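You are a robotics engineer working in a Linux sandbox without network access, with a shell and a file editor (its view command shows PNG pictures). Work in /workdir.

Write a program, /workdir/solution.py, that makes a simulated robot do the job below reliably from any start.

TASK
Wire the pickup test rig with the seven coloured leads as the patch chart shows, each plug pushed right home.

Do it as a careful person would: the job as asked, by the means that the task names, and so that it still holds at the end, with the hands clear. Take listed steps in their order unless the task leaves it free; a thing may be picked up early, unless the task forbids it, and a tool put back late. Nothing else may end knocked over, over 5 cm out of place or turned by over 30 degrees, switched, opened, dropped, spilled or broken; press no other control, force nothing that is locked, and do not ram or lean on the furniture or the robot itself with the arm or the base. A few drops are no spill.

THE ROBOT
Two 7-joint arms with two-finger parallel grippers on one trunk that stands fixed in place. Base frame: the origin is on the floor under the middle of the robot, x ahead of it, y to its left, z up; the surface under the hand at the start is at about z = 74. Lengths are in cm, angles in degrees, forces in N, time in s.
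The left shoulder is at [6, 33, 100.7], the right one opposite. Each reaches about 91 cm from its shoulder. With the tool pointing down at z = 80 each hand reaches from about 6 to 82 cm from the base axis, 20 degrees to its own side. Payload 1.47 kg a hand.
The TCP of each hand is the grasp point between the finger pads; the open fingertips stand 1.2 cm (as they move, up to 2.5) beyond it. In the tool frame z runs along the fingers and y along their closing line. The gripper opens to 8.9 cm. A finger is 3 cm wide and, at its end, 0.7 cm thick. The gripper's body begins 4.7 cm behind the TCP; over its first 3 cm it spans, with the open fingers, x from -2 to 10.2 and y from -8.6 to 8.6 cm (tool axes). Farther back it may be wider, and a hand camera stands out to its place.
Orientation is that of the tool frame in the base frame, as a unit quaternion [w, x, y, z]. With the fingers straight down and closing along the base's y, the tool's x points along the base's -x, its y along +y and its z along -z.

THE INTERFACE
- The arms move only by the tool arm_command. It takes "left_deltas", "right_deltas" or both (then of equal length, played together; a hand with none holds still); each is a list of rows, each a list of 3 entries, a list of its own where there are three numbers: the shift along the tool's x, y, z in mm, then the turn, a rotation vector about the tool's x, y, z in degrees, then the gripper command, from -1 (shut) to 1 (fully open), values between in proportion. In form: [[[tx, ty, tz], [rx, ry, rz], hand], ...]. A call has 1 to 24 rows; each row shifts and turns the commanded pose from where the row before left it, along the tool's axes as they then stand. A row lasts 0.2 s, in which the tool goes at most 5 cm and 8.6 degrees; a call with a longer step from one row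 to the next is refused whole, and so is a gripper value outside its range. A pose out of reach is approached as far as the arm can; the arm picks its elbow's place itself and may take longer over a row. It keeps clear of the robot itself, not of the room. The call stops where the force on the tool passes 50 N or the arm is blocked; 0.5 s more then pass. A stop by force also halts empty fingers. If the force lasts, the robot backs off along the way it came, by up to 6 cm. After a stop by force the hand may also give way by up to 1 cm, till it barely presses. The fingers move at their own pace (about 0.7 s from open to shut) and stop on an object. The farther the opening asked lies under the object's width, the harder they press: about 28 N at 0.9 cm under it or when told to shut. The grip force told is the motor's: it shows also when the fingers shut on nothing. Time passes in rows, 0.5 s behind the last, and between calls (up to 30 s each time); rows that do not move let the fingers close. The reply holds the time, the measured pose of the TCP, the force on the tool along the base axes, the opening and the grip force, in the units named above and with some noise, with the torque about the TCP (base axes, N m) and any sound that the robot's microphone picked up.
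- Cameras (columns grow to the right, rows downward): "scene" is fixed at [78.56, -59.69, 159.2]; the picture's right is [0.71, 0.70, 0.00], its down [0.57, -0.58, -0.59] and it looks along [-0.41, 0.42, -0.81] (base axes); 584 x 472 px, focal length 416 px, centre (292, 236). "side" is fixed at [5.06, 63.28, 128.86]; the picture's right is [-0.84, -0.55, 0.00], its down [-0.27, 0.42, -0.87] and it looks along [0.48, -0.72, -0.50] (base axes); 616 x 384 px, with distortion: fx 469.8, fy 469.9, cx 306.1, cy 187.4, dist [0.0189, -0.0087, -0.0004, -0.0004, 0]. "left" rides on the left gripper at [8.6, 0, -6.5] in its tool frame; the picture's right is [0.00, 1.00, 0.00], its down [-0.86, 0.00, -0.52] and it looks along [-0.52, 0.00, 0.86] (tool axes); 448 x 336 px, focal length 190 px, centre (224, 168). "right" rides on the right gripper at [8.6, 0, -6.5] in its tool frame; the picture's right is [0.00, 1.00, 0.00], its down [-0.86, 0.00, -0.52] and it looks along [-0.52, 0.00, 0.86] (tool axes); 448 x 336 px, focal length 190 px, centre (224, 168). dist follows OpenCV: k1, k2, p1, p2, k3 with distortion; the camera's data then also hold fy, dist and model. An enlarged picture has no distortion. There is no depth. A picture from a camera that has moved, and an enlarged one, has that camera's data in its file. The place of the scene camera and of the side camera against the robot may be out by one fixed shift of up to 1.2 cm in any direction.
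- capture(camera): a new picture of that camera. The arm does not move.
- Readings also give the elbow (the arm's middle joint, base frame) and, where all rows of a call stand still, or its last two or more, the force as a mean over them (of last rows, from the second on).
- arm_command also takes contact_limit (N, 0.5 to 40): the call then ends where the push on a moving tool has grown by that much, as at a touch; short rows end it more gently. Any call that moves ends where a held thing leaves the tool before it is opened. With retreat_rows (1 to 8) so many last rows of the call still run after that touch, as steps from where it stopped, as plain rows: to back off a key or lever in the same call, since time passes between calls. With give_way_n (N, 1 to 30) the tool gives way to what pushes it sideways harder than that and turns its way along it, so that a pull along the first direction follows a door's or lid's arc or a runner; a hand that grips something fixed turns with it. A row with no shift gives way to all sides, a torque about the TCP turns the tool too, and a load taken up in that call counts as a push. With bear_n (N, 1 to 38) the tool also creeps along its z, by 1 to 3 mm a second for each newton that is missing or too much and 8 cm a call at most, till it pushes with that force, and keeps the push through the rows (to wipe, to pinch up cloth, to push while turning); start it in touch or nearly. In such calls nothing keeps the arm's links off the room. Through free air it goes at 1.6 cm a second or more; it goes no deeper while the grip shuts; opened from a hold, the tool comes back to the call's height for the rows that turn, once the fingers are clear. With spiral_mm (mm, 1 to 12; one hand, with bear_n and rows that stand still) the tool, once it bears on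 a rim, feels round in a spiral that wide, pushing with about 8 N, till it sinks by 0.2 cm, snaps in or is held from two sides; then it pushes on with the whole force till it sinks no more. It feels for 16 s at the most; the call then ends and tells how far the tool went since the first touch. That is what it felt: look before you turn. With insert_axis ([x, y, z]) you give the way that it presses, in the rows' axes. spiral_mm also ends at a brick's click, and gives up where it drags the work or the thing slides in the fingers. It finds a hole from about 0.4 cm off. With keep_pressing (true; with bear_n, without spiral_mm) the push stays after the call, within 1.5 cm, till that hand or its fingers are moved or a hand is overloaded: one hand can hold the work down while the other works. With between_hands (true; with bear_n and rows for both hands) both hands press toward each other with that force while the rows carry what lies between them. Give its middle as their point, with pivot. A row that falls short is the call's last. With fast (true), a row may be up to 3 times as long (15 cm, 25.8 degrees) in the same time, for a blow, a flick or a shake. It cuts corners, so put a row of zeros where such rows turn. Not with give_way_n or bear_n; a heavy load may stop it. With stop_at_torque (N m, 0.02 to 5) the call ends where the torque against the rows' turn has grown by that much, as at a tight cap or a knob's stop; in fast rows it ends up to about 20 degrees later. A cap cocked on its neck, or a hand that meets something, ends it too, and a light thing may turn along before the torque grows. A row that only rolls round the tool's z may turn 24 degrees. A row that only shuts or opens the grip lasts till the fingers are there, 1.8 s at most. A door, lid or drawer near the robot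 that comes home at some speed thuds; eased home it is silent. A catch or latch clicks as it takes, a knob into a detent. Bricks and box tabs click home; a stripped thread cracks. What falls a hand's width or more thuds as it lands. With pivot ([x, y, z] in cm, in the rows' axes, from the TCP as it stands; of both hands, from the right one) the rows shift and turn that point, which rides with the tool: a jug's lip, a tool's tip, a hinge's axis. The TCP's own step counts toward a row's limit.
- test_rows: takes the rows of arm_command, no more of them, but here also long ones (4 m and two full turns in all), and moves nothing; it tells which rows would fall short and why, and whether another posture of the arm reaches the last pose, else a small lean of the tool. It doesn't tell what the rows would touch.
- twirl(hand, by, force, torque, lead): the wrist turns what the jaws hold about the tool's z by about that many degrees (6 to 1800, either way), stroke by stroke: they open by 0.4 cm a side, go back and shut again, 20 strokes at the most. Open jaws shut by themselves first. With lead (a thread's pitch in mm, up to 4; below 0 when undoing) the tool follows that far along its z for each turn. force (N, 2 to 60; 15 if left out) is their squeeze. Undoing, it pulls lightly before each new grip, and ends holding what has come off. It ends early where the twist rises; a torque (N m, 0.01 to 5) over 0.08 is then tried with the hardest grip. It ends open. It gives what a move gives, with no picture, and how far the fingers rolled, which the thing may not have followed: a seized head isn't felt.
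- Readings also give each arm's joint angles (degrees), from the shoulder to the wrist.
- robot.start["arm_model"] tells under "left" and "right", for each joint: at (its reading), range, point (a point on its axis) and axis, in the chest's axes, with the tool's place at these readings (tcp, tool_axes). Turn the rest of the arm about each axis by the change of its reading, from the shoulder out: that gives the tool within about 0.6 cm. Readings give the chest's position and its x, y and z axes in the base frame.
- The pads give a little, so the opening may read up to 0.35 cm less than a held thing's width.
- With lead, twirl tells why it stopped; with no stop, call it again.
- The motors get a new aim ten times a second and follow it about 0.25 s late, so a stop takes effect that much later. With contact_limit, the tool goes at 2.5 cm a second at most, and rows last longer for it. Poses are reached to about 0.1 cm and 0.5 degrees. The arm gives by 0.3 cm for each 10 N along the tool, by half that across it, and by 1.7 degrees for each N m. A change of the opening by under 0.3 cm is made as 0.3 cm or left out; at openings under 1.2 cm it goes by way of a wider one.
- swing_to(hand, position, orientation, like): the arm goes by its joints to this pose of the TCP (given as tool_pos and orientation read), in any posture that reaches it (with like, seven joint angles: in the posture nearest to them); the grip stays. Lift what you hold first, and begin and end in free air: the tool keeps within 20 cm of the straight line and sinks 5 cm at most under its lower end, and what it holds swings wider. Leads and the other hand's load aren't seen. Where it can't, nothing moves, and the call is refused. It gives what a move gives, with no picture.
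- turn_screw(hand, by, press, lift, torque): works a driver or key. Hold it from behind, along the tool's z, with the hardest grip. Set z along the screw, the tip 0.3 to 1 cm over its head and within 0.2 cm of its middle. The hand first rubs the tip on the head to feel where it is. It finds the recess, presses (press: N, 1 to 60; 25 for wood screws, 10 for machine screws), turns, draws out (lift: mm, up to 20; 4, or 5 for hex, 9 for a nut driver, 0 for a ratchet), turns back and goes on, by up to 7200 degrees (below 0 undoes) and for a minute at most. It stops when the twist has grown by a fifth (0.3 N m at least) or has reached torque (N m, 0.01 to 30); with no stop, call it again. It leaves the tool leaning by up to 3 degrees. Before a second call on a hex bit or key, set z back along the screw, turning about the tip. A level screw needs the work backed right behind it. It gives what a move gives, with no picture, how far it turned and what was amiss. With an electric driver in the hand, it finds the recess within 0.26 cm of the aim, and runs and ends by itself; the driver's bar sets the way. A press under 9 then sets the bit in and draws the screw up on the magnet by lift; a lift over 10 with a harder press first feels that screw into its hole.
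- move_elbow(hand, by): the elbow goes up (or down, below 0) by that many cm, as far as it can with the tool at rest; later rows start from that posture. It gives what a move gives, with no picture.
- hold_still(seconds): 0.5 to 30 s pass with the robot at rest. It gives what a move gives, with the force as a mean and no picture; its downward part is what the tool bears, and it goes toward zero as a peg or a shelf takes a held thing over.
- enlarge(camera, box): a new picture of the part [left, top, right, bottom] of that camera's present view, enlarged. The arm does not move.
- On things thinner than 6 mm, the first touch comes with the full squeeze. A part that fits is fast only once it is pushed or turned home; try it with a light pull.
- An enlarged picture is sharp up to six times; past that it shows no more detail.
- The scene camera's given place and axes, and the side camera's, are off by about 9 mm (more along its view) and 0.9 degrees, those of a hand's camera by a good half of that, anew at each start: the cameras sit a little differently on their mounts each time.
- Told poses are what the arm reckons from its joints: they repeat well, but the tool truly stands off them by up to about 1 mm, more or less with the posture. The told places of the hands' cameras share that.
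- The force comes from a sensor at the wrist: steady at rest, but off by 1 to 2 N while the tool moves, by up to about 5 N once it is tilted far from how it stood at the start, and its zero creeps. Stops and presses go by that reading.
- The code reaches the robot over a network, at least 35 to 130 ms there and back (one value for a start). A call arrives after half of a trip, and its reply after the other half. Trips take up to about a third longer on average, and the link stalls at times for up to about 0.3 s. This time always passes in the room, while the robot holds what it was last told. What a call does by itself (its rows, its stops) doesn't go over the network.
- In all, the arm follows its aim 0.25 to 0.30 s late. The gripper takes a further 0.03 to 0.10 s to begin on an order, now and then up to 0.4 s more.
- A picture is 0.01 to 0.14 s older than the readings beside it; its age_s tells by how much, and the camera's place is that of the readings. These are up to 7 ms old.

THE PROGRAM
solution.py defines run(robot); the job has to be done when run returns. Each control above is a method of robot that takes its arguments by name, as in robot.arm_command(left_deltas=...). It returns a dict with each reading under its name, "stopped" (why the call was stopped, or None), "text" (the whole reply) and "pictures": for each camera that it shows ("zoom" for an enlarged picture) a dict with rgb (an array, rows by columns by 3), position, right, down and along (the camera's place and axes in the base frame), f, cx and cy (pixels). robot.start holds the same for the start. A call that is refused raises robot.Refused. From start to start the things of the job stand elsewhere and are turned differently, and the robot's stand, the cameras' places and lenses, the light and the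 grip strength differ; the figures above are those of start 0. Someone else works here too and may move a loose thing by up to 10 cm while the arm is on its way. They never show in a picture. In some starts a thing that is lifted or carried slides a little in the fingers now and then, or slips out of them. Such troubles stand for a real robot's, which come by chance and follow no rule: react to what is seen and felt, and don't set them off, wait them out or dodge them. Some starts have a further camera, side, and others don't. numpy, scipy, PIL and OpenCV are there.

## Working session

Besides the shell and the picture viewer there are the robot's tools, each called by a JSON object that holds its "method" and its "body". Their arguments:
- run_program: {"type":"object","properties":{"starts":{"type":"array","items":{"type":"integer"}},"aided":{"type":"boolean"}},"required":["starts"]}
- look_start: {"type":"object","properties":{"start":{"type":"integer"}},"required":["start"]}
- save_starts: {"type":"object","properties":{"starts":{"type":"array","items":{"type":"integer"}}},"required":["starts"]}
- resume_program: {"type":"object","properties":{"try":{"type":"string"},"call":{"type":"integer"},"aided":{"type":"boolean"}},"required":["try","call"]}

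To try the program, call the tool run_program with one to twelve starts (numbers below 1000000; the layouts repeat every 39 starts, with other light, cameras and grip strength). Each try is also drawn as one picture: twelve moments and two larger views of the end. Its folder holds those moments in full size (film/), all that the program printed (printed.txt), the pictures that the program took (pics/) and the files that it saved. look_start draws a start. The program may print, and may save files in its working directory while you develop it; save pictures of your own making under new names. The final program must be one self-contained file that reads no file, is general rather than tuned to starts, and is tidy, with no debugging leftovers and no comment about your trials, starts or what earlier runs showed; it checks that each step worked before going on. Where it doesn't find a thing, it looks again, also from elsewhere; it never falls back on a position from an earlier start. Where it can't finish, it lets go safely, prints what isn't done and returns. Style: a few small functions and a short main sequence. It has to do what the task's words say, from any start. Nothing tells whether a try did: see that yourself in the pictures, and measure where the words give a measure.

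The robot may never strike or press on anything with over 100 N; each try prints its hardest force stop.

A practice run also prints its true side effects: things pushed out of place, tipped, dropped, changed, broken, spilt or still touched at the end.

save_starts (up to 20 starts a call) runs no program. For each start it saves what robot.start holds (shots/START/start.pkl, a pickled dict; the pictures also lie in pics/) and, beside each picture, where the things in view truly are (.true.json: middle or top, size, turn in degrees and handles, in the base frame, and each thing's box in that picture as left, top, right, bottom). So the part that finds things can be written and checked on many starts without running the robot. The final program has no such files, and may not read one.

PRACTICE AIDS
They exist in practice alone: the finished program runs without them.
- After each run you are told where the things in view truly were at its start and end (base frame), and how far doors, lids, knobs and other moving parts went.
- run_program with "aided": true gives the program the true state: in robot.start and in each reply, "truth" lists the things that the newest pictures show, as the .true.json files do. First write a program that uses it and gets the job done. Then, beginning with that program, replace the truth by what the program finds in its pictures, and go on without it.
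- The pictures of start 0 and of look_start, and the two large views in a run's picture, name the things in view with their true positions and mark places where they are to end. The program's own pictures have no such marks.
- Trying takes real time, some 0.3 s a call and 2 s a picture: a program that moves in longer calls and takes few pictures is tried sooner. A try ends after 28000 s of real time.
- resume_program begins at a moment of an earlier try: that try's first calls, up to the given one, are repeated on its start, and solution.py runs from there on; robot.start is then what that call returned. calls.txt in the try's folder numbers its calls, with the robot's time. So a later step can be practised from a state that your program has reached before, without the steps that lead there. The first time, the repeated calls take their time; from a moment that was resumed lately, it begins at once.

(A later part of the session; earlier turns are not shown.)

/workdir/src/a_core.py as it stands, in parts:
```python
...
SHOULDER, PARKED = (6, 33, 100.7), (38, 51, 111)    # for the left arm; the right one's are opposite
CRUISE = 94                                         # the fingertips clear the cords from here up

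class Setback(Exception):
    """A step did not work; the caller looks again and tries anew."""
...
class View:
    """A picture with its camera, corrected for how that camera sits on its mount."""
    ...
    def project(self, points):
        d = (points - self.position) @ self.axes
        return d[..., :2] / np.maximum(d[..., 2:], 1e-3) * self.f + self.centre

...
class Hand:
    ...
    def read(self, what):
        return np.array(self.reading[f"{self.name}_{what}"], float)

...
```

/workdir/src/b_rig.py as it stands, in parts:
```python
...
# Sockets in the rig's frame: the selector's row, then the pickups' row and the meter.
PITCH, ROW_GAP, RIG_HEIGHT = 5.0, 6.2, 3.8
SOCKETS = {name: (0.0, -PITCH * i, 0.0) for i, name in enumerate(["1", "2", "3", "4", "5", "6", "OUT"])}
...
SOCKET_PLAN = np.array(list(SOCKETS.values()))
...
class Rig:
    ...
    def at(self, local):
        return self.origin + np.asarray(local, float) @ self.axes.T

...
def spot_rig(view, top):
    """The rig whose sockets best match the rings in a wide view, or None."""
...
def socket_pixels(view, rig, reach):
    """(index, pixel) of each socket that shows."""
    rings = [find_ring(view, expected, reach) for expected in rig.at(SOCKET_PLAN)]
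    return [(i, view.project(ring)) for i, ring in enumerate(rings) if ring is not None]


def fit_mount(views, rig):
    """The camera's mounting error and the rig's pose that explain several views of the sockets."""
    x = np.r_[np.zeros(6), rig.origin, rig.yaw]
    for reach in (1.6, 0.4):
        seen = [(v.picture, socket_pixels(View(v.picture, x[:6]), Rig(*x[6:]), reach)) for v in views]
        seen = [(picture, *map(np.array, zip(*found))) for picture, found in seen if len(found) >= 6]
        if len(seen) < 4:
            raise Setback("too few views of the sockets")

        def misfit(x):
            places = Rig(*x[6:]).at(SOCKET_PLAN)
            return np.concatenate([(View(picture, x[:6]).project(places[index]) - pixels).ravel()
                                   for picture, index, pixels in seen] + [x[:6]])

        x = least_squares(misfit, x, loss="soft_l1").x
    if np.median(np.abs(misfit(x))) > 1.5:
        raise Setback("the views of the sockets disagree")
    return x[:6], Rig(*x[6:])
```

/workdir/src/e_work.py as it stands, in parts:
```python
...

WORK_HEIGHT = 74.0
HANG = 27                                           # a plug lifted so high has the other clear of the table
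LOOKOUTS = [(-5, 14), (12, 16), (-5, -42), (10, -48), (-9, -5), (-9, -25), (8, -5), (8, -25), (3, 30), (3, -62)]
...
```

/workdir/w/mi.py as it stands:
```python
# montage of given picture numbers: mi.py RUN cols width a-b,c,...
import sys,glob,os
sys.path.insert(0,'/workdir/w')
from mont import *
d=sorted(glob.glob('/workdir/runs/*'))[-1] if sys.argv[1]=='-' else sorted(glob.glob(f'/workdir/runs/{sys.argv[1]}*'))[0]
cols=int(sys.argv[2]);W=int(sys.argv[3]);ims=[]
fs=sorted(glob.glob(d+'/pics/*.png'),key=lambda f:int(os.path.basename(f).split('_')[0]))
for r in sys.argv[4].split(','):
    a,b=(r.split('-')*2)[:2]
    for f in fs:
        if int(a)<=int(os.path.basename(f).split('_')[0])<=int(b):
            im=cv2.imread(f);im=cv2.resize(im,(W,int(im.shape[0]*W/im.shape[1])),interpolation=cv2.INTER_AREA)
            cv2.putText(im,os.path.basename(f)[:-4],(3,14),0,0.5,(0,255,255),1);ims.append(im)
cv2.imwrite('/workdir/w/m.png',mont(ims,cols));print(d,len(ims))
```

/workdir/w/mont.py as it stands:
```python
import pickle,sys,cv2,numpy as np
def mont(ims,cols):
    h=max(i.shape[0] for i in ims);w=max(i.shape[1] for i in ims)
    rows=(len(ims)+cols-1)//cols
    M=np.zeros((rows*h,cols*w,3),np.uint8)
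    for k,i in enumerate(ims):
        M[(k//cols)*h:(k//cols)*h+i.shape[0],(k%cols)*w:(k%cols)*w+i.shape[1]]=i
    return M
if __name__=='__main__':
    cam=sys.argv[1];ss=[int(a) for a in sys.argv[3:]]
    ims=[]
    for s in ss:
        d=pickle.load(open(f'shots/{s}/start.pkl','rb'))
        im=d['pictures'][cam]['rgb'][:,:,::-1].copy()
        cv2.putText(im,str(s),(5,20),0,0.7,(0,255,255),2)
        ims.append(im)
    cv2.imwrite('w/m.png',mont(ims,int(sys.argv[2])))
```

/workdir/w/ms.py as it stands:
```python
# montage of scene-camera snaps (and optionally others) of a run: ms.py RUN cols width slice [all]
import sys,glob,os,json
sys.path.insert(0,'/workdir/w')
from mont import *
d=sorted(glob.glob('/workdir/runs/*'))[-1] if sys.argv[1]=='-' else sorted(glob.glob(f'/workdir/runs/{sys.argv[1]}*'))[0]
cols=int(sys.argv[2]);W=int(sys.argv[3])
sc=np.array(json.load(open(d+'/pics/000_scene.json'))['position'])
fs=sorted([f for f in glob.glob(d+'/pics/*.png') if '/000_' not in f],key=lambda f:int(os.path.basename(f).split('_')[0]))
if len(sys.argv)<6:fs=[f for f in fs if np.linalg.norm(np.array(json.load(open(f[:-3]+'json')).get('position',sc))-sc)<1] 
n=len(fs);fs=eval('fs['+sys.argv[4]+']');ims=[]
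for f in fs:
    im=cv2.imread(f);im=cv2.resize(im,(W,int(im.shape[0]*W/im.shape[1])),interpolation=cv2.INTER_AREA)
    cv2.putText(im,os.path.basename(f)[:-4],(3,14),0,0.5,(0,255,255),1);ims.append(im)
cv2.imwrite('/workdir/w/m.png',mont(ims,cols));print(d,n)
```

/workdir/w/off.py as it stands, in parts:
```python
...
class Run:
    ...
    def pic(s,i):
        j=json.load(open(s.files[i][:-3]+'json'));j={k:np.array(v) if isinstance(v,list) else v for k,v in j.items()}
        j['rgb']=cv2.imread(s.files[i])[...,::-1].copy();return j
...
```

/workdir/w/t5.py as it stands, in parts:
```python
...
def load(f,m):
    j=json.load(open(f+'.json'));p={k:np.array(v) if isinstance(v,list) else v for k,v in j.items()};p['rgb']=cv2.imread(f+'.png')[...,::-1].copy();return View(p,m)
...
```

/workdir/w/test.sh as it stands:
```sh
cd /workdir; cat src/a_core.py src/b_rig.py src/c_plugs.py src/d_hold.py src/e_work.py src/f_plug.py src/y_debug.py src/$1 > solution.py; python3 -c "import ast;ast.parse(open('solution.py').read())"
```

{"method": "run_program", "body": {"starts": [0,21]}}

```text
start 0: the program ran to its end; ended at 374 s after 236 calls; force stops 0; side effects: none; picture: runs/024_start0/film.png
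truly, at the start (base frame, cm): green patch lead middle [30.7, 19.5, 74.4]; green plug middle [39.1, 24.6, 74.7], turned -70.0 degrees; green plug middle [40.3, 21.8, 74.7], turned -67.0 degrees; red patch lead middle [32.6, 14.9, 74.3]; red plug middle [42.6, 15.8, 74.7], turned -93.0 degrees; red plug middle [41.8, 11.8, 74.7], turned -96.0 degrees; white patch lead middle [60.1, 26.1, 74.3]; white plug middle [50.8, 29.5, 74.7], turned 82.0 degrees; white plug middle [50.2, 25.4, 74.7], turned 82.0 degrees; purple patch lead middle [65.8, 11.5, 74.3]; purple plug middle [57.4, 16.9, 74.7], turned 69.0 degrees; purple plug middle [55.9, 12.9, 74.7], turned 69.0 degrees; blue patch lead middle [26.7, -38.1, 74.3]; blue plug middle [33.6, -31.0, 74.7], turned -56.0 degrees; blue plug middle [35.9, -34.5, 74.7], turned -56.0 degrees; orange patch lead middle [38.1, -50.1, 74.3]
truly, at the end (base frame, cm): green patch lead middle [30.7, 19.6, 74.3]; green plug middle [39.2, 24.4, 74.7], turned -72.0 degrees; green plug middle [40.3, 21.6, 74.7], turned -67.0 degrees; red patch lead middle [39.0, -7.7, 77.9]; red plug middle [43.0, -6.2, 78.1], turned 66.0 degrees; red plug middle [31.8, 2.7, 74.7], turned -152.0 degrees; white patch lead middle [60.1, 26.1, 74.3]; white plug middle [50.8, 29.5, 74.7], turned 82.0 degrees; white plug middle [50.2, 25.4, 74.7], turned 82.0 degrees; purple patch lead middle [65.8, 11.5, 74.3]; purple plug middle [57.4, 16.9, 74.7], turned 69.0 degrees; purple plug middle [55.9, 12.9, 74.7], turned 69.0 degrees; blue patch lead middle [26.7, -38.1, 74.3]; blue plug middle [33.6, -31.0, 74.7], turned -56.0 degrees; blue plug middle [35.9, -34.5, 74.7], turned -56.0 degrees; orange patch lead middle [38.1, -50.1, 74.3]

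start 21: the program ran to its end; ended at 1001 s after 781 calls; force stops 0; side effects: none; picture: runs/024_start21/film.png
truly, at the start (base frame, cm): green patch lead middle [39.7, 42.7, 74.3]; green plug middle [49.3, 40.0, 74.7], turned -118.0 degrees; green plug middle [47.3, 36.3, 74.7], turned -118.0 degrees; red patch lead middle [36.4, 29.5, 74.3]; red plug middle [46.2, 31.0, 74.7], turned -94.0 degrees; red plug middle [46.0, 26.8, 74.7], turned -94.0 degrees; white patch lead middle [71.6, 44.0, 74.3]; white plug middle [61.7, 44.4, 74.7], turned 99.0 degrees; white plug middle [62.4, 40.3, 74.7], turned 99.0 degrees; purple patch lead middle [68.8, 30.9, 74.3]; purple plug middle [59.6, 34.7, 74.7], turned 79.0 degrees; purple plug middle [58.8, 30.6, 74.7], turned 79.0 degrees; blue patch lead middle [36.8, -22.4, 74.3]; blue plug middle [44.1, -15.6, 74.7], turned -59.0 degrees; blue plug middle [46.2, -19.2, 74.7], turned -59.0 degrees; orange patch lead middle [36.0, -36.4, 74.2]
truly, at the end (base frame, cm): green patch lead middle [39.7, 42.7, 74.3]; green plug middle [49.3, 40.0, 74.7], turned -118.0 degrees; green plug middle [47.3, 36.3, 74.7], turned -118.0 degrees; red patch lead middle [55.0, 13.7, 85.1]; red plug middle [53.0, 8.8, 78.5], turned 59.0 degrees; red plug middle [59.2, 18.7, 78.1], turned 116.0 degrees; white patch lead middle [71.6, 44.0, 74.3]; white plug middle [61.7, 44.4, 74.7], turned 99.0 degrees; white plug middle [62.4, 40.3, 74.7], turned 99.0 degrees; purple patch lead middle [68.8, 30.9, 74.3]; purple plug middle [59.6, 34.7, 74.7], turned 79.0 degrees; purple plug middle [58.8, 30.6, 74.7], turned 79.0 degrees; blue patch lead middle [42.9, 16.7, 79.6]; blue plug middle [32.3, 14.7, 68.4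], turned -42.0 degrees; blue plug middle [53.0, 18.7, 78.2], turned 143.0 degrees; orange patch lead middle [36.0, -36.4, 74.2]
```

```bash
cd /workdir; for d in $(ls -d runs/* | tail -2); do echo == $d; cat $d/log.txt | grep -v -e found -e refit | cut -c1-170; done
```

```text
== runs/024_start0
[43.09  3.61 78.18] [ 0.18  0.03 -0.21] [ 0.16  0.04 -0.21]
red 3 59.3
  plugs [([-2.4, 8.1, -3.1], [0.99, -0.11, -0.0]), ([-1.6, 12.1, -3.1], [1.0, -0.05, -0.0])] costs []
 relay left 0 -0.2 [-1.61 12.11 -3.11] [ 1.   -0.05 -0.  ] [1. 0. 0.] [-0. -0. -1.]
  plugs [([-13.0, -2.2, -3.1], [0.19, 0.98, -0.0]), ([-9.9, -3.6, -3.1], [0.09, 1.0, -0.0])] costs [np.float64(0.7), np.float64(1.3)]
 take 0.7 [-12.97  -2.23  -3.11] [ 0.16  0.8  -0.57] [-0.52  0.    2.65] 149 0 [79, 149]
   ring [ 0.61  0.1  -0.  ] [ 12.   2.  40. 134. -50.  51. -63.]
   probes [0.08 0.  ] [0.31 0.26 1.24]
   push 15 [ 0.03  0.05 -1.  ] [-5.4 -4.9 17.4] 1.39 
   push 18 [-0.03 -0.01 -0.3 ] [-3.2 -4.7 18.5] 1.39 
   push 19 [-0.04 -0.02 -1.09] [-1.4 -2.8 19.5] 1.36 snap
red A 203.2
  plugs [([-6.9, -3.6, -3.0], [-0.41, 0.88, -0.23])] costs []
 relay right 0 0.7 [-6.86 -3.6  -2.97] [-0.41  0.88 -0.23] [ 0.94  0.   -0.34] [ 0.23 -0.5  -0.83]
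  plugs [([-10.7, -2.1, -3.1], [-0.5, 0.86, 0.0])] costs []
 relay right 0 -0.2 [-10.72  -2.12  -3.11] [-0.5   0.86  0.  ] [1. 0. 0.] [-0. -0. -1.]
  plugs [([-10.8, -2.2, -3.1], [-0.5, 0.87, 0.0])] costs []
 relay right 0 -0.2 [-10.84  -2.21  -3.11] [-0.5   0.87  0.  ] [1. 0. 0.] [-0. -0. -1.]
  plugs [([-10.8, -2.3, -3.1], [-0.47, 0.88, 0.0])] costs []
 relay right 0 -0.2 [-10.78  -2.3   -3.11] [-0.47  0.88  0.  ] [1. 0. 0.] [-0. -0. -1.]
== runs/024_start21
[53.04 18.69 77.9 ] [ 0.22  0.05 -0.27] [ 0.2   0.05 -0.25]
red 3 61.2
  plugs [([-8.0, 8.2, -3.1], [1.0, -0.07, -0.0]), ([-7.7, 12.3, -3.1], [1.0, -0.06, -0.0])] costs []
 relay left 0 -0.2 [-7.66 12.34 -3.11] [ 1.   -0.06 -0.  ] [1. 0. 0.] [-0. -0. -1.]
  plugs [([-12.9, -2.3, -3.1], [0.18, 0.98, 0.0]), ([-10.0, -3.4, -3.1], [0.04, 1.0, -0.0])] costs [np.float64(0.9), np.float64(1.4)]
 take 0.9 [-12.95  -2.28  -3.11] [ 0.14  0.81 -0.57] [-0.52  0.    2.65] 150 0 [80, 150]
   ring [ 0.   -0.08  0.  ] [ 64.  33. -12.  94. -35.  55. -76.]
   probes [0.08 0.  ] [0.13 0.08 1.2 ]
   push 15 [-0.02  0.15 -0.91] [-5.8 -5.5 14.1] 1.4 
   push 18 [ 0.   -0.06 -0.81] [-4.8 -4.8 15.5] 1.4 
   push 19 [-0.03  0.03 -0.06] [-3.  -3.  18.7] 1.4 
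   push 14 [-0.01  0.04 -0.04] [-6.9 -7.1 14.3] 0.56 
   push 20 [-0.02  0.02 -0.09] [-6.1 -6.9 20.2] 0.59 
   push 22 [-0.02 -0.02 -0.09] [-4.4 -4.5 21.8] 0.59 
   push 25 [-0.04  0.02 -0.11] [-4.  -5.2 24.5] 0.59 
   push 28 [ 0.   -0.01 -0.12] [-3.9 -4.3 27.9] 0.63 
   push 30 [-0.03 -0.01 -0.22] [-3.7 -4.  30.3] 0.66 
NO SNAP
   off [-0.33 -0.46 -2.34] 1.4 None [ 61.9  33.3  -8.   96.2 -39.5  54.4 -69.6]
SETBACK the right hand did not get there: out of reach [ 61.9  33.3  -8.   96.2 -39.5  54.4 -69.6]
red A 232.4
  plugs [([-6.9, -6.9, -1.6], [-0.78, 0.36, -0.51])] costs [np.float64(-0.2), np.float64(0.4), np.float64(1.0)]
 take -0.2 [-6.95 -6.93 -1.59] [-0.31  0.36 -0.88] [-0.03  0.    2.3 ] -90 0 [169, 156, 91, 27, -38, -90]
   ring [-0.02  0.02 -0.  ] [42. 45. -8. 75. 46. 47. 99.]
   probes [-0.22 -0.17] [ 0.07  0.16 -0.02  0.17  0.99]
   push 15 [ 0.08 -0.06 -0.96] [-6.5 -7.4 14.6] 1.4 
   push 18 [-0.05 -0.02 -1.12] [-3.4 -3.8 15. ] 1.4 snap
   off [-0.25 -0.01 -1.35] 0.9 None [38.9 44.  -3.9 83.  49.2 41.5 91.8]
blue 1 321.3
  plugs [([-9.9, -34.8, -3.1], [0.85, 0.52, -0.0]), ([-7.7, -38.4, -3.1], [0.86, 0.52, -0.0])] costs []
 relay right 0 -0.2 [ -7.7  -38.37  -3.11] [ 0.86  0.52 -0.  ] [1. 0. 0.] [-0.  0. -1.]
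  plugs [([-9.2, 7.7, -3.1], [0.71, 0.7, -0.0])] costs [np.float64(0.7)]
 take 0.7 [-9.19  7.66 -3.11] [ 0.58  0.57 -0.57] [-0.52  0.    2.65] 150 0 [45, 150]
   ring [ 0.02 -0.05 -0.  ] [-99. -57. 140.  63.  -2.  65. -92.]
   probes [0.08 0.  ] [0.09 0.06 1.18]
   push 15 [ 0.02  0.14 -0.93] [-5.1 -3.2 15.4] 1.4 
   push 18 [-0.03 -0.05 -1.05] [-3.2 -3.5 18.1] 1.36 snap
blue B 487.5
SETBACK the blue lead is not in sight [-18.4 -49.5   5.5 172.7  94.6  14.9 -99.1]
SETBACK the blue lead is not in sight [-18.5 -49.8   6.  172.8  94.7  14.8 -98.7]
SETBACK the blue lead is not in sight [-14.  -49.3   1.6 172.6  92.1  11.8 -98. ]
SETBACK the blue lead is not in sight [-13.2 -49.3   1.6 172.6  92.6  11.  -98.2]
```

```bash
cd /workdir && python3 w/ms.py 024_start0 7 260 :3 && cp w/m.png w/m1.png && python3 w/ms.py 024_start21 7 260 :6 && python3 -c "
import cv2,numpy as np
a=cv2.imread('w/m1.png');b=cv2.imread('w/m.png');cv2.imwrite('w/m.png',np.vstack([a,b]))" && python3 - <<'EOF'
exec(open('w/off.py').read())
for r in ('024_start0','017','024_start21'):
    R=Run(r)
    for h,ids in(('left',R.ids[1:6]),('right',R.ids[6:11])):
        rig0=spot_rig(View(R.pic(R.ids[0]),np.zeros(6)),77.8)
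        m,rig=fit_mount([View(R.pic(i),np.zeros(6)) for i in ids],rig0)
        out=[]
        for i in ids:
            v=View(R.pic(i),m);f=socket_pixels(v,rig,.4)
            e=np.array([v.project(rig.at(SOCKET_PLAN[k]))-p for k,p in f]);out.append((len(f),e.mean(0).round(1).tolist(),float(np.abs(e-e.mean(0)).mean().round(2))))
        print(r,h,m,rig.origin,round(rig.yaw,2),out)
EOF
```

```text
/workdir/runs/024_start0 6
/workdir/runs/024_start21 10
024_start0 left [-0.09 -0.02  0.66 -0.38  0.42  0.17] [42.95  3.63 77.75] -0.14 [(14, [-0.0, 0.3], 0.06), (11, [-0.0, -0.0], 0.11), (14, [0.0, -0.0], 0.05), (10, [0.0, -0.1], 0.14), (9, [0.0, -0.2], 0.07)]
024_start0 right [-0.31 -0.25 -0.13 -0.24  0.55  0.57] [43.09  3.61 78.18] -0.55 [(14, [-0.4, 0.7], 0.13), (13, [-0.2, -0.3], 0.15), (14, [0.5, -0.6], 0.12), (9, [-0.4, -0.2], 0.26), (11, [0.5, 0.4], 0.17)]
017 left [-0.05 -0.01  0.64 -0.33  0.35  0.07] [42.92  3.62 77.77] -0.03 [(14, [-0.0, 0.0], 0.06), (11, [0.1, 0.1], 0.08), (14, [-0.0, 0.1], 0.07), (10, [0.0, 0.1], 0.12), (10, [-0.0, -0.4], 0.07)]
017 right [ 0.04 -0.45  0.19 -0.67 -0.02 -0.24] [42.9   3.53 77.89] 0.26 [(14, [-0.0, -0.1], 0.07), (13, [0.1, 0.0], 0.09), (14, [0.0, 0.2], 0.04), (10, [0.1, -0.1], 0.09), (11, [-0.3, -0.1], 0.09)]
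024_start21 left [ 0.11 -0.6   0.14  0.14 -0.16  0.1 ] [53.2  18.78 77.81] -0.34 [(14, [0.0, 0.3], 0.1), (11, [0.1, -0.1], 0.12), (14, [-0.1, -0.0], 0.07), (8, [0.2, -0.1], 0.07), (9, [-0.1, -0.2], 0.06)]
024_start21 right [-0.05  0.16  0.53  0.56  0.17 -0.25] [53.04 18.69 77.9 ] 0.12 [(14, [0.0, 0.1], 0.08), (11, [0.1, -0.1], 0.1), (14, [-0.0, -0.1], 0.06), (10, [0.0, -0.1], 0.07), (9, [-0.1, 0.2], 0.06)]
```

View /workdir/w/m.png

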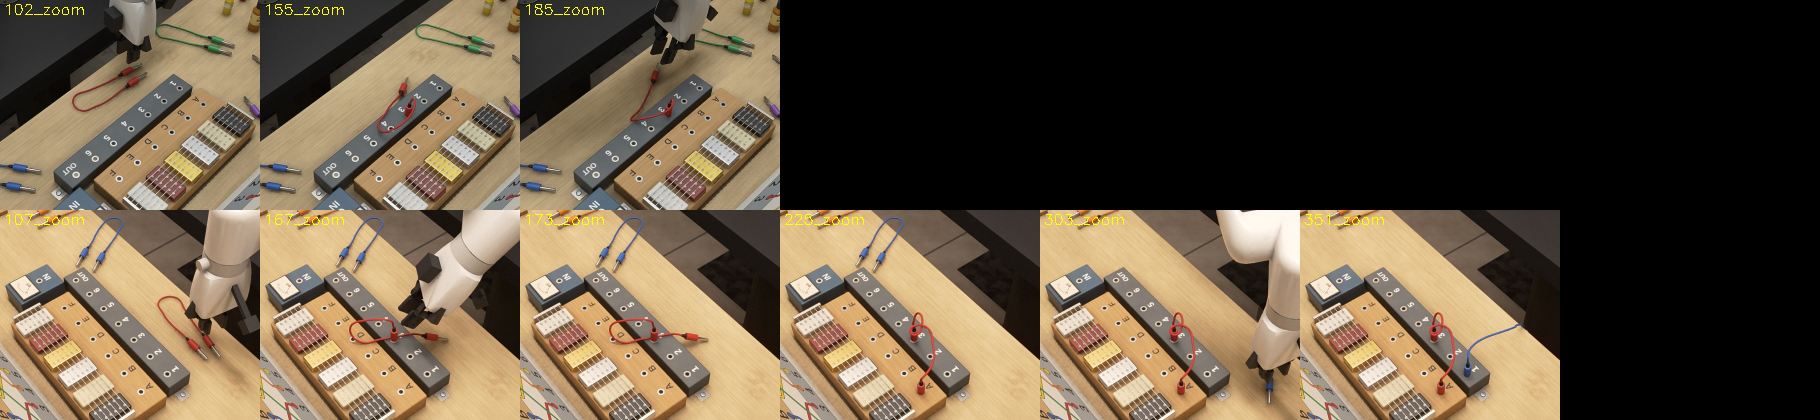

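```bash
cd /workdir && python3 - <<'EOF'
exec(open('w/off.py').read())
A=Run('017');B=Run('024_start0')
for a,b in zip(A.ids[6:11],B.ids[6:11]):
    out=[]
    for R,i in((A,a),(B,b)):
        v=View(R.pic(i),A.mount['right']);f=socket_pixels(v,A.rig,.8)
        e=np.array([v.project(A.rig.at(SOCKET_PLAN[k]))-p for k,p in f]);out.append((i,R.pic(i)['position'],R.pic(i)['age_s'],e.mean(0).round(1)))
    print(out)
EOF
sed -n 27,46p runs/024_start0/calls.txt | tr '\n' ';'
```

```text
[(40, array([ 41.34, -13.38, 109.49]), 0.025, array([-0. , -0.1])), (36, array([ 41.38, -13.36, 109.37]), 0.03, array([-0. ,  0.3]))]
[(44, array([ 46.03, -17.55, 105.51]), 0.048, array([0.1, 0. ])), (40, array([ 46.11, -17.49, 105.55]), 0.03, array([-0.1, -0. ]))]
[(47, array([ 32.71, -13.48, 111.32]), 0.016, array([0. , 0.2])), (43, array([ 32.67, -13.37, 111.28]), 0.042, array([ 0.9, -0.6]))]
[(51, array([ 43.41, -21.52, 104.48]), 0.016, array([ 0.1, -0.1])), (47, array([ 43.36, -21.45, 104.64]), 0.019, array([ 0.1, -1.3]))]
[(54, array([ 44.7 , -26.85, 104.7 ]), 0.015, array([-0.3, -0.1])), (50, array([ 44.68, -26.82, 104.65]), 0.018, array([1.8, 0.5]))]
27 41.9 s swing_to;28 42.0 s test_rows;29 45.5 s arm_command;30 45.6 s enlarge;31 45.7 s test_rows;32 48.5 s arm_command;33 48.6 s enlarge;34 48.7 s test_rows;35 53.2 s arm_command;36 53.3 s enlarge;37 53.4 s test_rows;38 56.1 s arm_command;39 56.1 s enlarge;40 56.2 s test_rows;41 59.3 s arm_command;42 59.4 s enlarge;43 62.6 s arm_command;44 65.2 s swing_to;45 65.3 s test_rows;46 68.1 s arm_command;
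```

```bash
cd /workdir && python3 - <<'EOF'
p='src/b_rig.py'; s=open(p).read()
old=s[s.index('def fit_mount'):]
new='''def fit_mount(views, rig):
    """The camera's mounting error and the rig's pose that explain several views of the sockets."""
    x = np.r_[np.zeros(6), rig.origin, rig.yaw]
    for reach in (1.6, 0.4):
        seen = [(v.picture, socket_pixels(View(v.picture, x[:6]), Rig(*x[6:]), reach)) for v in views]
        seen = [(picture, *map(np.array, zip(*found))) for picture, found in seen if len(found) >= 6]
        if len(seen) < 4:
            raise Setback("too few views of the sockets")

        def misfit(x):
            places = Rig(*x[6:]).at(SOCKET_PLAN)
            errors = [View(picture, x[:6]).project(places[index]) - pixels for picture, index, pixels in seen]
            own = [(e - 0.88 * e.mean(0)).ravel() for e in errors]      # the arm's own error shifts a whole view
            return 4 * np.concatenate(own + [0.7 * x[:6], [4 * (x[8] - WORK_HEIGHT - RIG_HEIGHT)]])

        x = least_squares(misfit, x, loss="soft_l1").x
    if np.median(np.abs(misfit(x))) > 3:
        raise Setback("the views of the sockets disagree")
    return x[:6], Rig(*x[6:])
'''
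s=s.replace(old,new).replace("PITCH, ROW_GAP, RIG_HEIGHT = 5.0, 6.2, 3.8","PITCH, ROW_GAP, RIG_HEIGHT = 5.0, 6.2, 3.83")
open(p,'w').write(s)
p='src/e_work.py'; s=open(p).read();s=s.replace("WORK_HEIGHT = 74.0\n","");open(p,'w').write(s)
p='src/a_core.py'; s=open(p).read();s=s.replace("CRUISE = 94","WORK_HEIGHT = 74.0\nCRUISE = 94");open(p,'w').write(s)
EOF
python3 - <<'EOF'
exec(open('w/off.py').read())
import pickle
sets=[]
for r in ('024_start0','017','024_start21'):
    R=Run(r);sets.append((r,R.pic(R.ids[0]),[R.pic(i) for i in R.ids[1:6]],[R.pic(i) for i in R.ids[6:11]]))
for f in sorted(glob.glob('/workdir/runs/00[89]*/d.pkl')):
    D=pickle.load(open(f,'rb'));sets.append((f[14:25],D['wide'],D['calleft'],D['calright']))
for n,w,l,r in sets:
    rig=spot_rig(View(w,np.zeros(6)),77.8)
    ml,rl=fit_mount([View(p,np.zeros(6)) for p in l],rig);mr,rr=fit_mount([View(p,np.zeros(6)) for p in r],rig)
    print(n,rr.origin,round(rr.yaw,2),'R-L',rr.at([3,-17,0])-rl.at([3,-17,0]),round(rr.yaw-rl.yaw,2),mr)
EOF
```

```text
024_start0 [43.01  3.58 77.88] -0.12 R-L [ 0.06 -0.02  0.04] -0.16 [ 0.02 -0.41  0.19 -0.56  0.08  0.18]
017 [42.95  3.51 77.84] 0.01 R-L [ 0.05 -0.1   0.02] -0.06 [ 0.04 -0.37  0.22 -0.56  0.05 -0.01]
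024_start21 [53.05 18.69 77.86] 0.16 R-L [ 0.   -0.08  0.04] 0.27 [-0.07  0.18  0.56  0.62  0.21 -0.29]
008_start0/ [42.99  3.53 77.84] -0.12 R-L [ 0.05 -0.14  0.01] -0.21 [ 0.03 -0.38  0.22 -0.55  0.04  0.11]Traceback (most recent call last):
  File "<stdin>", line 10, in <module>
  File "<string>", line 94, in fit_mount
Setback: too few views of the sockets
```

```bash
cd /workdir && python3 - <<'EOF'
exec(open('w/off.py').read())
import pickle
for f in sorted(glob.glob('/workdir/runs/009*/d.pkl')):
    D=pickle.load(open(f,'rb'));n,w,l,r=(f[14:25],D['wide'],D['calleft'],D['calright'])
    rig=spot_rig(View(w,np.zeros(6)),77.8)
    ml,rl=fit_mount([View(p,np.zeros(6)) for p in l],rig);mr,rr=fit_mount([View(p,np.zeros(6)) for p in r],rig)
    print(n,rr.origin,round(rr.yaw,2),'R-L',rr.at([3,-17,0])-rl.at([3,-17,0]),round(rr.yaw-rl.yaw,2))
EOF
python3 w/mi.py 024_start21 4 330 303-320
```

```text
009_start1/ [52.97  3.64 77.85] 0.03 R-L [-0.04 -0.05  0.  ] -0.13
009_start10 [52.9  13.87 77.83] 0.18 R-L [-0.09  0.    0.01] 0.13
009_start11 [38.22 18.78 77.86] -0.12 R-L [ 0.08 -0.03  0.03] 0.04
/workdir/runs/024_start21 4Traceback (most recent call last):
  File "<stdin>", line 6, in <module>
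  File "<string>", line 94, in fit_mount
Setback: too few views of the sockets
```

View /workdir/w/m.png

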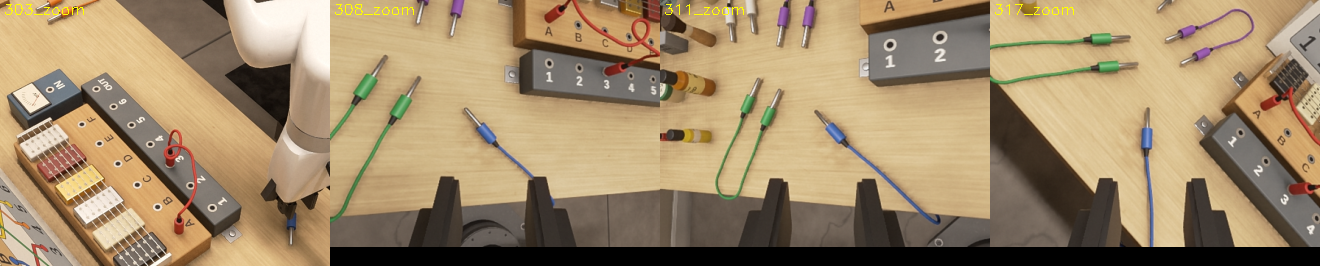

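```bash
cd /workdir && ls && wc -l src/*.py && cat src/a_core.py
```

```text
pics
runs
shots
solution.py
src
start0
w
  233 src/a_core.py
  105 src/b_rig.py
  132 src/c_plugs.py
  101 src/d_hold.py
  210 src/e_work.py
  117 src/f_plug.py
   31 src/y_debug.py
   30 src/z_collect.py
   25 src/z_main.py
   22 src/z_t1.py
   18 src/z_t2.py
   35 src/z_t3.py
   24 src/z_t4.py
 1083 total
"""Wire the pickup test rig as its patch chart shows.

Lengths are in cm and angles in degrees, in the robot's base frame unless said otherwise.
"""
from collections import namedtuple
from itertools import islice, product

import cv2
import numpy as np
from scipy import ndimage
from scipy.optimize import least_squares
from scipy.spatial.transform import Rotation

UP = np.array([0.0, 0.0, 1.0])
LENS = np.array([8.6, 0.0, -6.5])                   # a hand camera in its tool frame
LENS_AXES = np.array([[0, 1, 0], [-0.8556, 0, -0.5176], [-0.5176, 0, 0.8556]]).T
FULL_OPENING = 8.87
SHOULDER, PARKED = (6, 33, 100.7), (38, 51, 111)    # for the left arm; the right one's are opposite
WORK_HEIGHT = 74.0
CRUISE = 94                                         # the fingertips clear the cords from here up


class Setback(Exception):
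    """A step did not work; the caller looks again and tries anew."""


# ---------------------------------------------------------------- geometry

def unit(v):
    v = np.asarray(v, float)
    return v / np.linalg.norm(v, axis=-1, keepdims=True)


def heading(angle):
    return np.array([np.cos(np.radians(angle)), np.sin(np.radians(angle)), 0.0])


def bearing(v):
    return np.degrees(np.arctan2(v[1], v[0]))


def turn(axis, angle):
    return Rotation.from_rotvec(np.asarray(axis, float) * np.radians(angle)).as_matrix()


def frame(z, x):
    """The axes with this z whose x lies nearest to the given x."""
    z = unit(z)
    x = unit(x - z * np.dot(x, z))
    return np.stack([x, np.cross(z, x), z], 1)


def wrapped(angle):
    return (angle + 180) % 360 - 180


def tilt_between(a, b):
    """The axis and angle of the shortest turn from one direction to another."""
    normal = np.cross(a, b)
    return normal / (np.linalg.norm(normal) + 1e-12), np.degrees(np.arctan2(np.linalg.norm(normal), a @ b))


def facing(axes):
    """The bearing of a tool's x, were its fingers set straight down."""
    return bearing(turn(*tilt_between(axes[:, 2], -UP)) @ axes[:, 0])


def waypoints(start, goal, extra_roll):
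    """A few poses from start to goal: the tool's z tilts the short way while it rolls about it."""
    (p0, r0), (p1, r1) = start, goal
    normal, tilt = tilt_between(r0[:, 2], r1[:, 2])
    roll = bearing(((turn(normal, tilt) @ r0).T @ r1)[:, 0]) + extra_roll
    n = int(np.hypot(tilt, roll) / 65) + 1
    return [(p0 + (p1 - p0) * s, turn(normal, tilt * s) @ r0 @ turn(UP, roll * s)) for s in np.arange(1, n + 1) / n]


def shifted(pose, shift):
    return pose[0] + shift, pose[1]


# ---------------------------------------------------------------- pictures

class View:
    """A picture with its camera, corrected for how that camera sits on its mount."""

    def __init__(self, picture, mount, tint=None):
        self.picture, self.rgb, self.f, self.tint = picture, picture["rgb"], picture["f"], tint
        axes = np.stack([picture["right"], picture["down"], picture["along"]], 1)
        self.position = picture["position"] + axes @ mount[:3]
        self.axes = axes @ turn(mount[3:], 1)
        self.centre = np.array([picture["cx"], picture["cy"]]) - 0.5

    def project(self, points):
        d = (points - self.position) @ self.axes
        return d[..., :2] / np.maximum(d[..., 2:], 1e-3) * self.f + self.centre

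    def rays(self, pixels):
        d = (pixels - self.centre) / self.f
        return unit(np.concatenate([d, np.ones_like(d[..., :1])], -1) @ self.axes.T)

    def sample(self, image, points):
        """The image's values at a two-dimensional array of points; 0 outside the picture."""
        return cv2.remap(image, self.project(points).astype(np.float32), None, cv2.INTER_LINEAR)


def grid(centre, half, cell):
    """A level lattice of points about centre."""
    xs, ys = (np.arange(-n, n + 1) * cell for n in np.round(np.broadcast_to(half, 2) / cell))
    return centre + np.stack(np.broadcast_arrays(xs[:, None], ys[None, :], 0.0), -1)


def peaks(score, spacing, least):
    top = (score == ndimage.maximum_filter(score, spacing)) & (score > least)
    return sorted(map(tuple, np.argwhere(top)), key=lambda at: -score[at])


# ---------------------------------------------------------------- hands

class Hand:
    def __init__(self, robot, name):
        self.robot, self.name, self.reading = robot, name, robot.start
        self.side = 1 if name == "left" else -1
        self.mount, self.tint = np.zeros(6), None
        self.command, self.trail = 1.0, []          # the trail: poses passed since the fingers last moved
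        self.sounds = ""

    def read(self, what):
        return np.array(self.reading[f"{self.name}_{what}"], float)

    @property
    def pose(self):
        return self.read("tool_pos"), Rotation.from_quat(np.roll(self.read("orientation"), -1)).as_matrix()

    def rows(self, goals, roll=0, step=None):
        """Rows through the goals, cut to this step if given; roll is added on the way to the second goal."""
        poses, rows = [self.pose], []
        for i, goal in enumerate(goals):
            poses += waypoints(poses[-1], goal, roll * (i == 1))
        for (p0, r0), (p1, r1) in zip(poses, poses[1:]):
            spin = Rotation.from_matrix(r0.T @ r1).as_rotvec(degrees=True)
            n = int(max(np.linalg.norm(p1 - p0) / step, np.linalg.norm(spin) / min(8, 3 * step))) + 1 if step else 1
            rows += [[((p1 - p0) @ r0 @ turn(spin, k / n) * 10 / n).tolist(), (spin / n).tolist(), self.command]
                     for k in range(n)]
        return rows

    def play(self, rows, **options):
        """Run the rows; return why the arm stopped early, if it did."""
        for i in range(0, len(rows), 24):
            self.reading = self.robot.arm_command(**{self.name + "_deltas": rows[i:i + 24]}, **options)
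            self.sounds += str(self.reading.get("heard") or "")
            if self.reading["stopped"]:
                return self.reading["stopped"]
        return None

    def rest(self, rows):
        return [[[0, 0, 0], [0, 0, 0], self.command]] * rows

    def reaches(self, goals, roll=0):
        try:
            reply = self.robot.test_rows(**{self.name + "_deltas": self.rows(goals, roll)})
        except self.robot.Refused:
            return False
        return "fall short" not in reply["text"]

    def follow(self, goals, roll=0, step=4.0):
        """Go through the poses in free air."""
        self.trail += [self.pose, *goals[:-1]]
        stopped = self.play(self.rows(goals, roll, step) + self.rest(2))
        for _ in range(2):
            position, axes = self.pose
            if not stopped and np.linalg.norm(position - goals[-1][0]) < 0.15 and np.trace(axes.T @ goals[-1][1]) > 2.9997:
                return
            if stopped or np.linalg.norm(position - goals[-1][0]) > 1.3: LOG('   off', (position - goals[-1][0]), np.degrees(Rotation.from_matrix(axes.T @ goals[-1][1]).magnitude()).round(1), stopped, self.read('joint angles'))
            if stopped or np.linalg.norm(position - goals[-1][0]) > 2:
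                break
            stopped = self.play(self.rows(goals[-1:], step=1) + self.rest(2))
        if stopped or np.linalg.norm(self.pose[0] - goals[-1][0]) > 0.5:
            raise Setback(f"the {self.name} hand did not get there: {stopped or 'out of reach'}")

    def feel(self, goal, force, step=0.2):
        """Creep to a pose; return whether something stopped the hand."""
        return bool(self.play(self.rows([goal], step=step), contact_limit=force))

    def route(self, goal, then=()):
        """(poses, roll) over everything to goal, with the wrist so wound that it can go on; or None."""
        lifted = [shifted(pose, UP * max(0, CRUISE - pose[0][2])) for pose in (self.pose, goal)]
        for roll in (0, 360, -360):
            if self.reaches([*lifted, goal, *then], roll):
                return [*lifted, goal], roll
        return None

    def hovering(self, place, azimuth):
        """The tool at a place with its x toward azimuth: fingers down, or outward where the place is far."""
        out = (place - np.multiply(SHOULDER, [1, self.side, 1])) * [1, 1, 0]
        lean = np.clip(2.5 * (np.linalg.norm(out) - 58), 0, 35)
        return place, turn(unit(np.cross(out, UP)), lean) @ frame(-UP, heading(azimuth))

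    def park(self):
        """Rise, and go to the side in an easy posture."""
        self.play(self.rows([shifted(self.pose, UP * max(0, PARKED[2] - 3 - self.pose[0][2]))], step=4))
        self.reading = self.robot.swing_to(hand=self.name, position=[PARKED[0], PARKED[1] * self.side, PARKED[2]],
                                           orientation=[0, 1, 0, 0], like=[30 * self.side, -15, 0, 105, 0, 75, 30 * self.side])

    def open_to(self, gap):
        self.command, self.trail = 2 * gap / FULL_OPENING - 1, []
        self.play(self.rest(1))

    def look(self, point, zoom):
        """An enlarged view about a point."""
        p, r = self.pose
        d = (point - p - r @ LENS) @ r @ LENS_AXES
        middle = np.array([224.0, 168.0])
        half = middle / zoom
        at = np.clip(middle + 190 * d[:2] / d[2], half, 2 * middle - half)
        reply = self.robot.enlarge(camera=self.name, box=np.r_[at - half, at + half].tolist())
        return View(reply["pictures"]["zoom"], self.mount, self.tint)

    def look_from(self, point, distance, slant, zoom, azimuths=(0, 45, -45, 90, -90)):
        """A view down at a point, or None if the camera cannot get there."""
        for azimuth in azimuths:
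            route = self.route(camera_pose(point, distance, azimuth, slant))
            if route:
                self.follow(*route)
                return self.look(point, zoom)
        return None


def camera_pose(target, distance, azimuth=0, slant=(0, 0)):
    """The tool pose whose camera looks down at target; the picture's top is toward azimuth."""
    along = unit([slant[0], slant[1], -1])
    down = frame(along, -heading(azimuth))[:, 0]
    axes = np.stack([np.cross(down, along), down, along], 1) @ LENS_AXES.T
    return target - along * distance - axes @ LENS, Rotation.from_matrix(axes).as_matrix()
```

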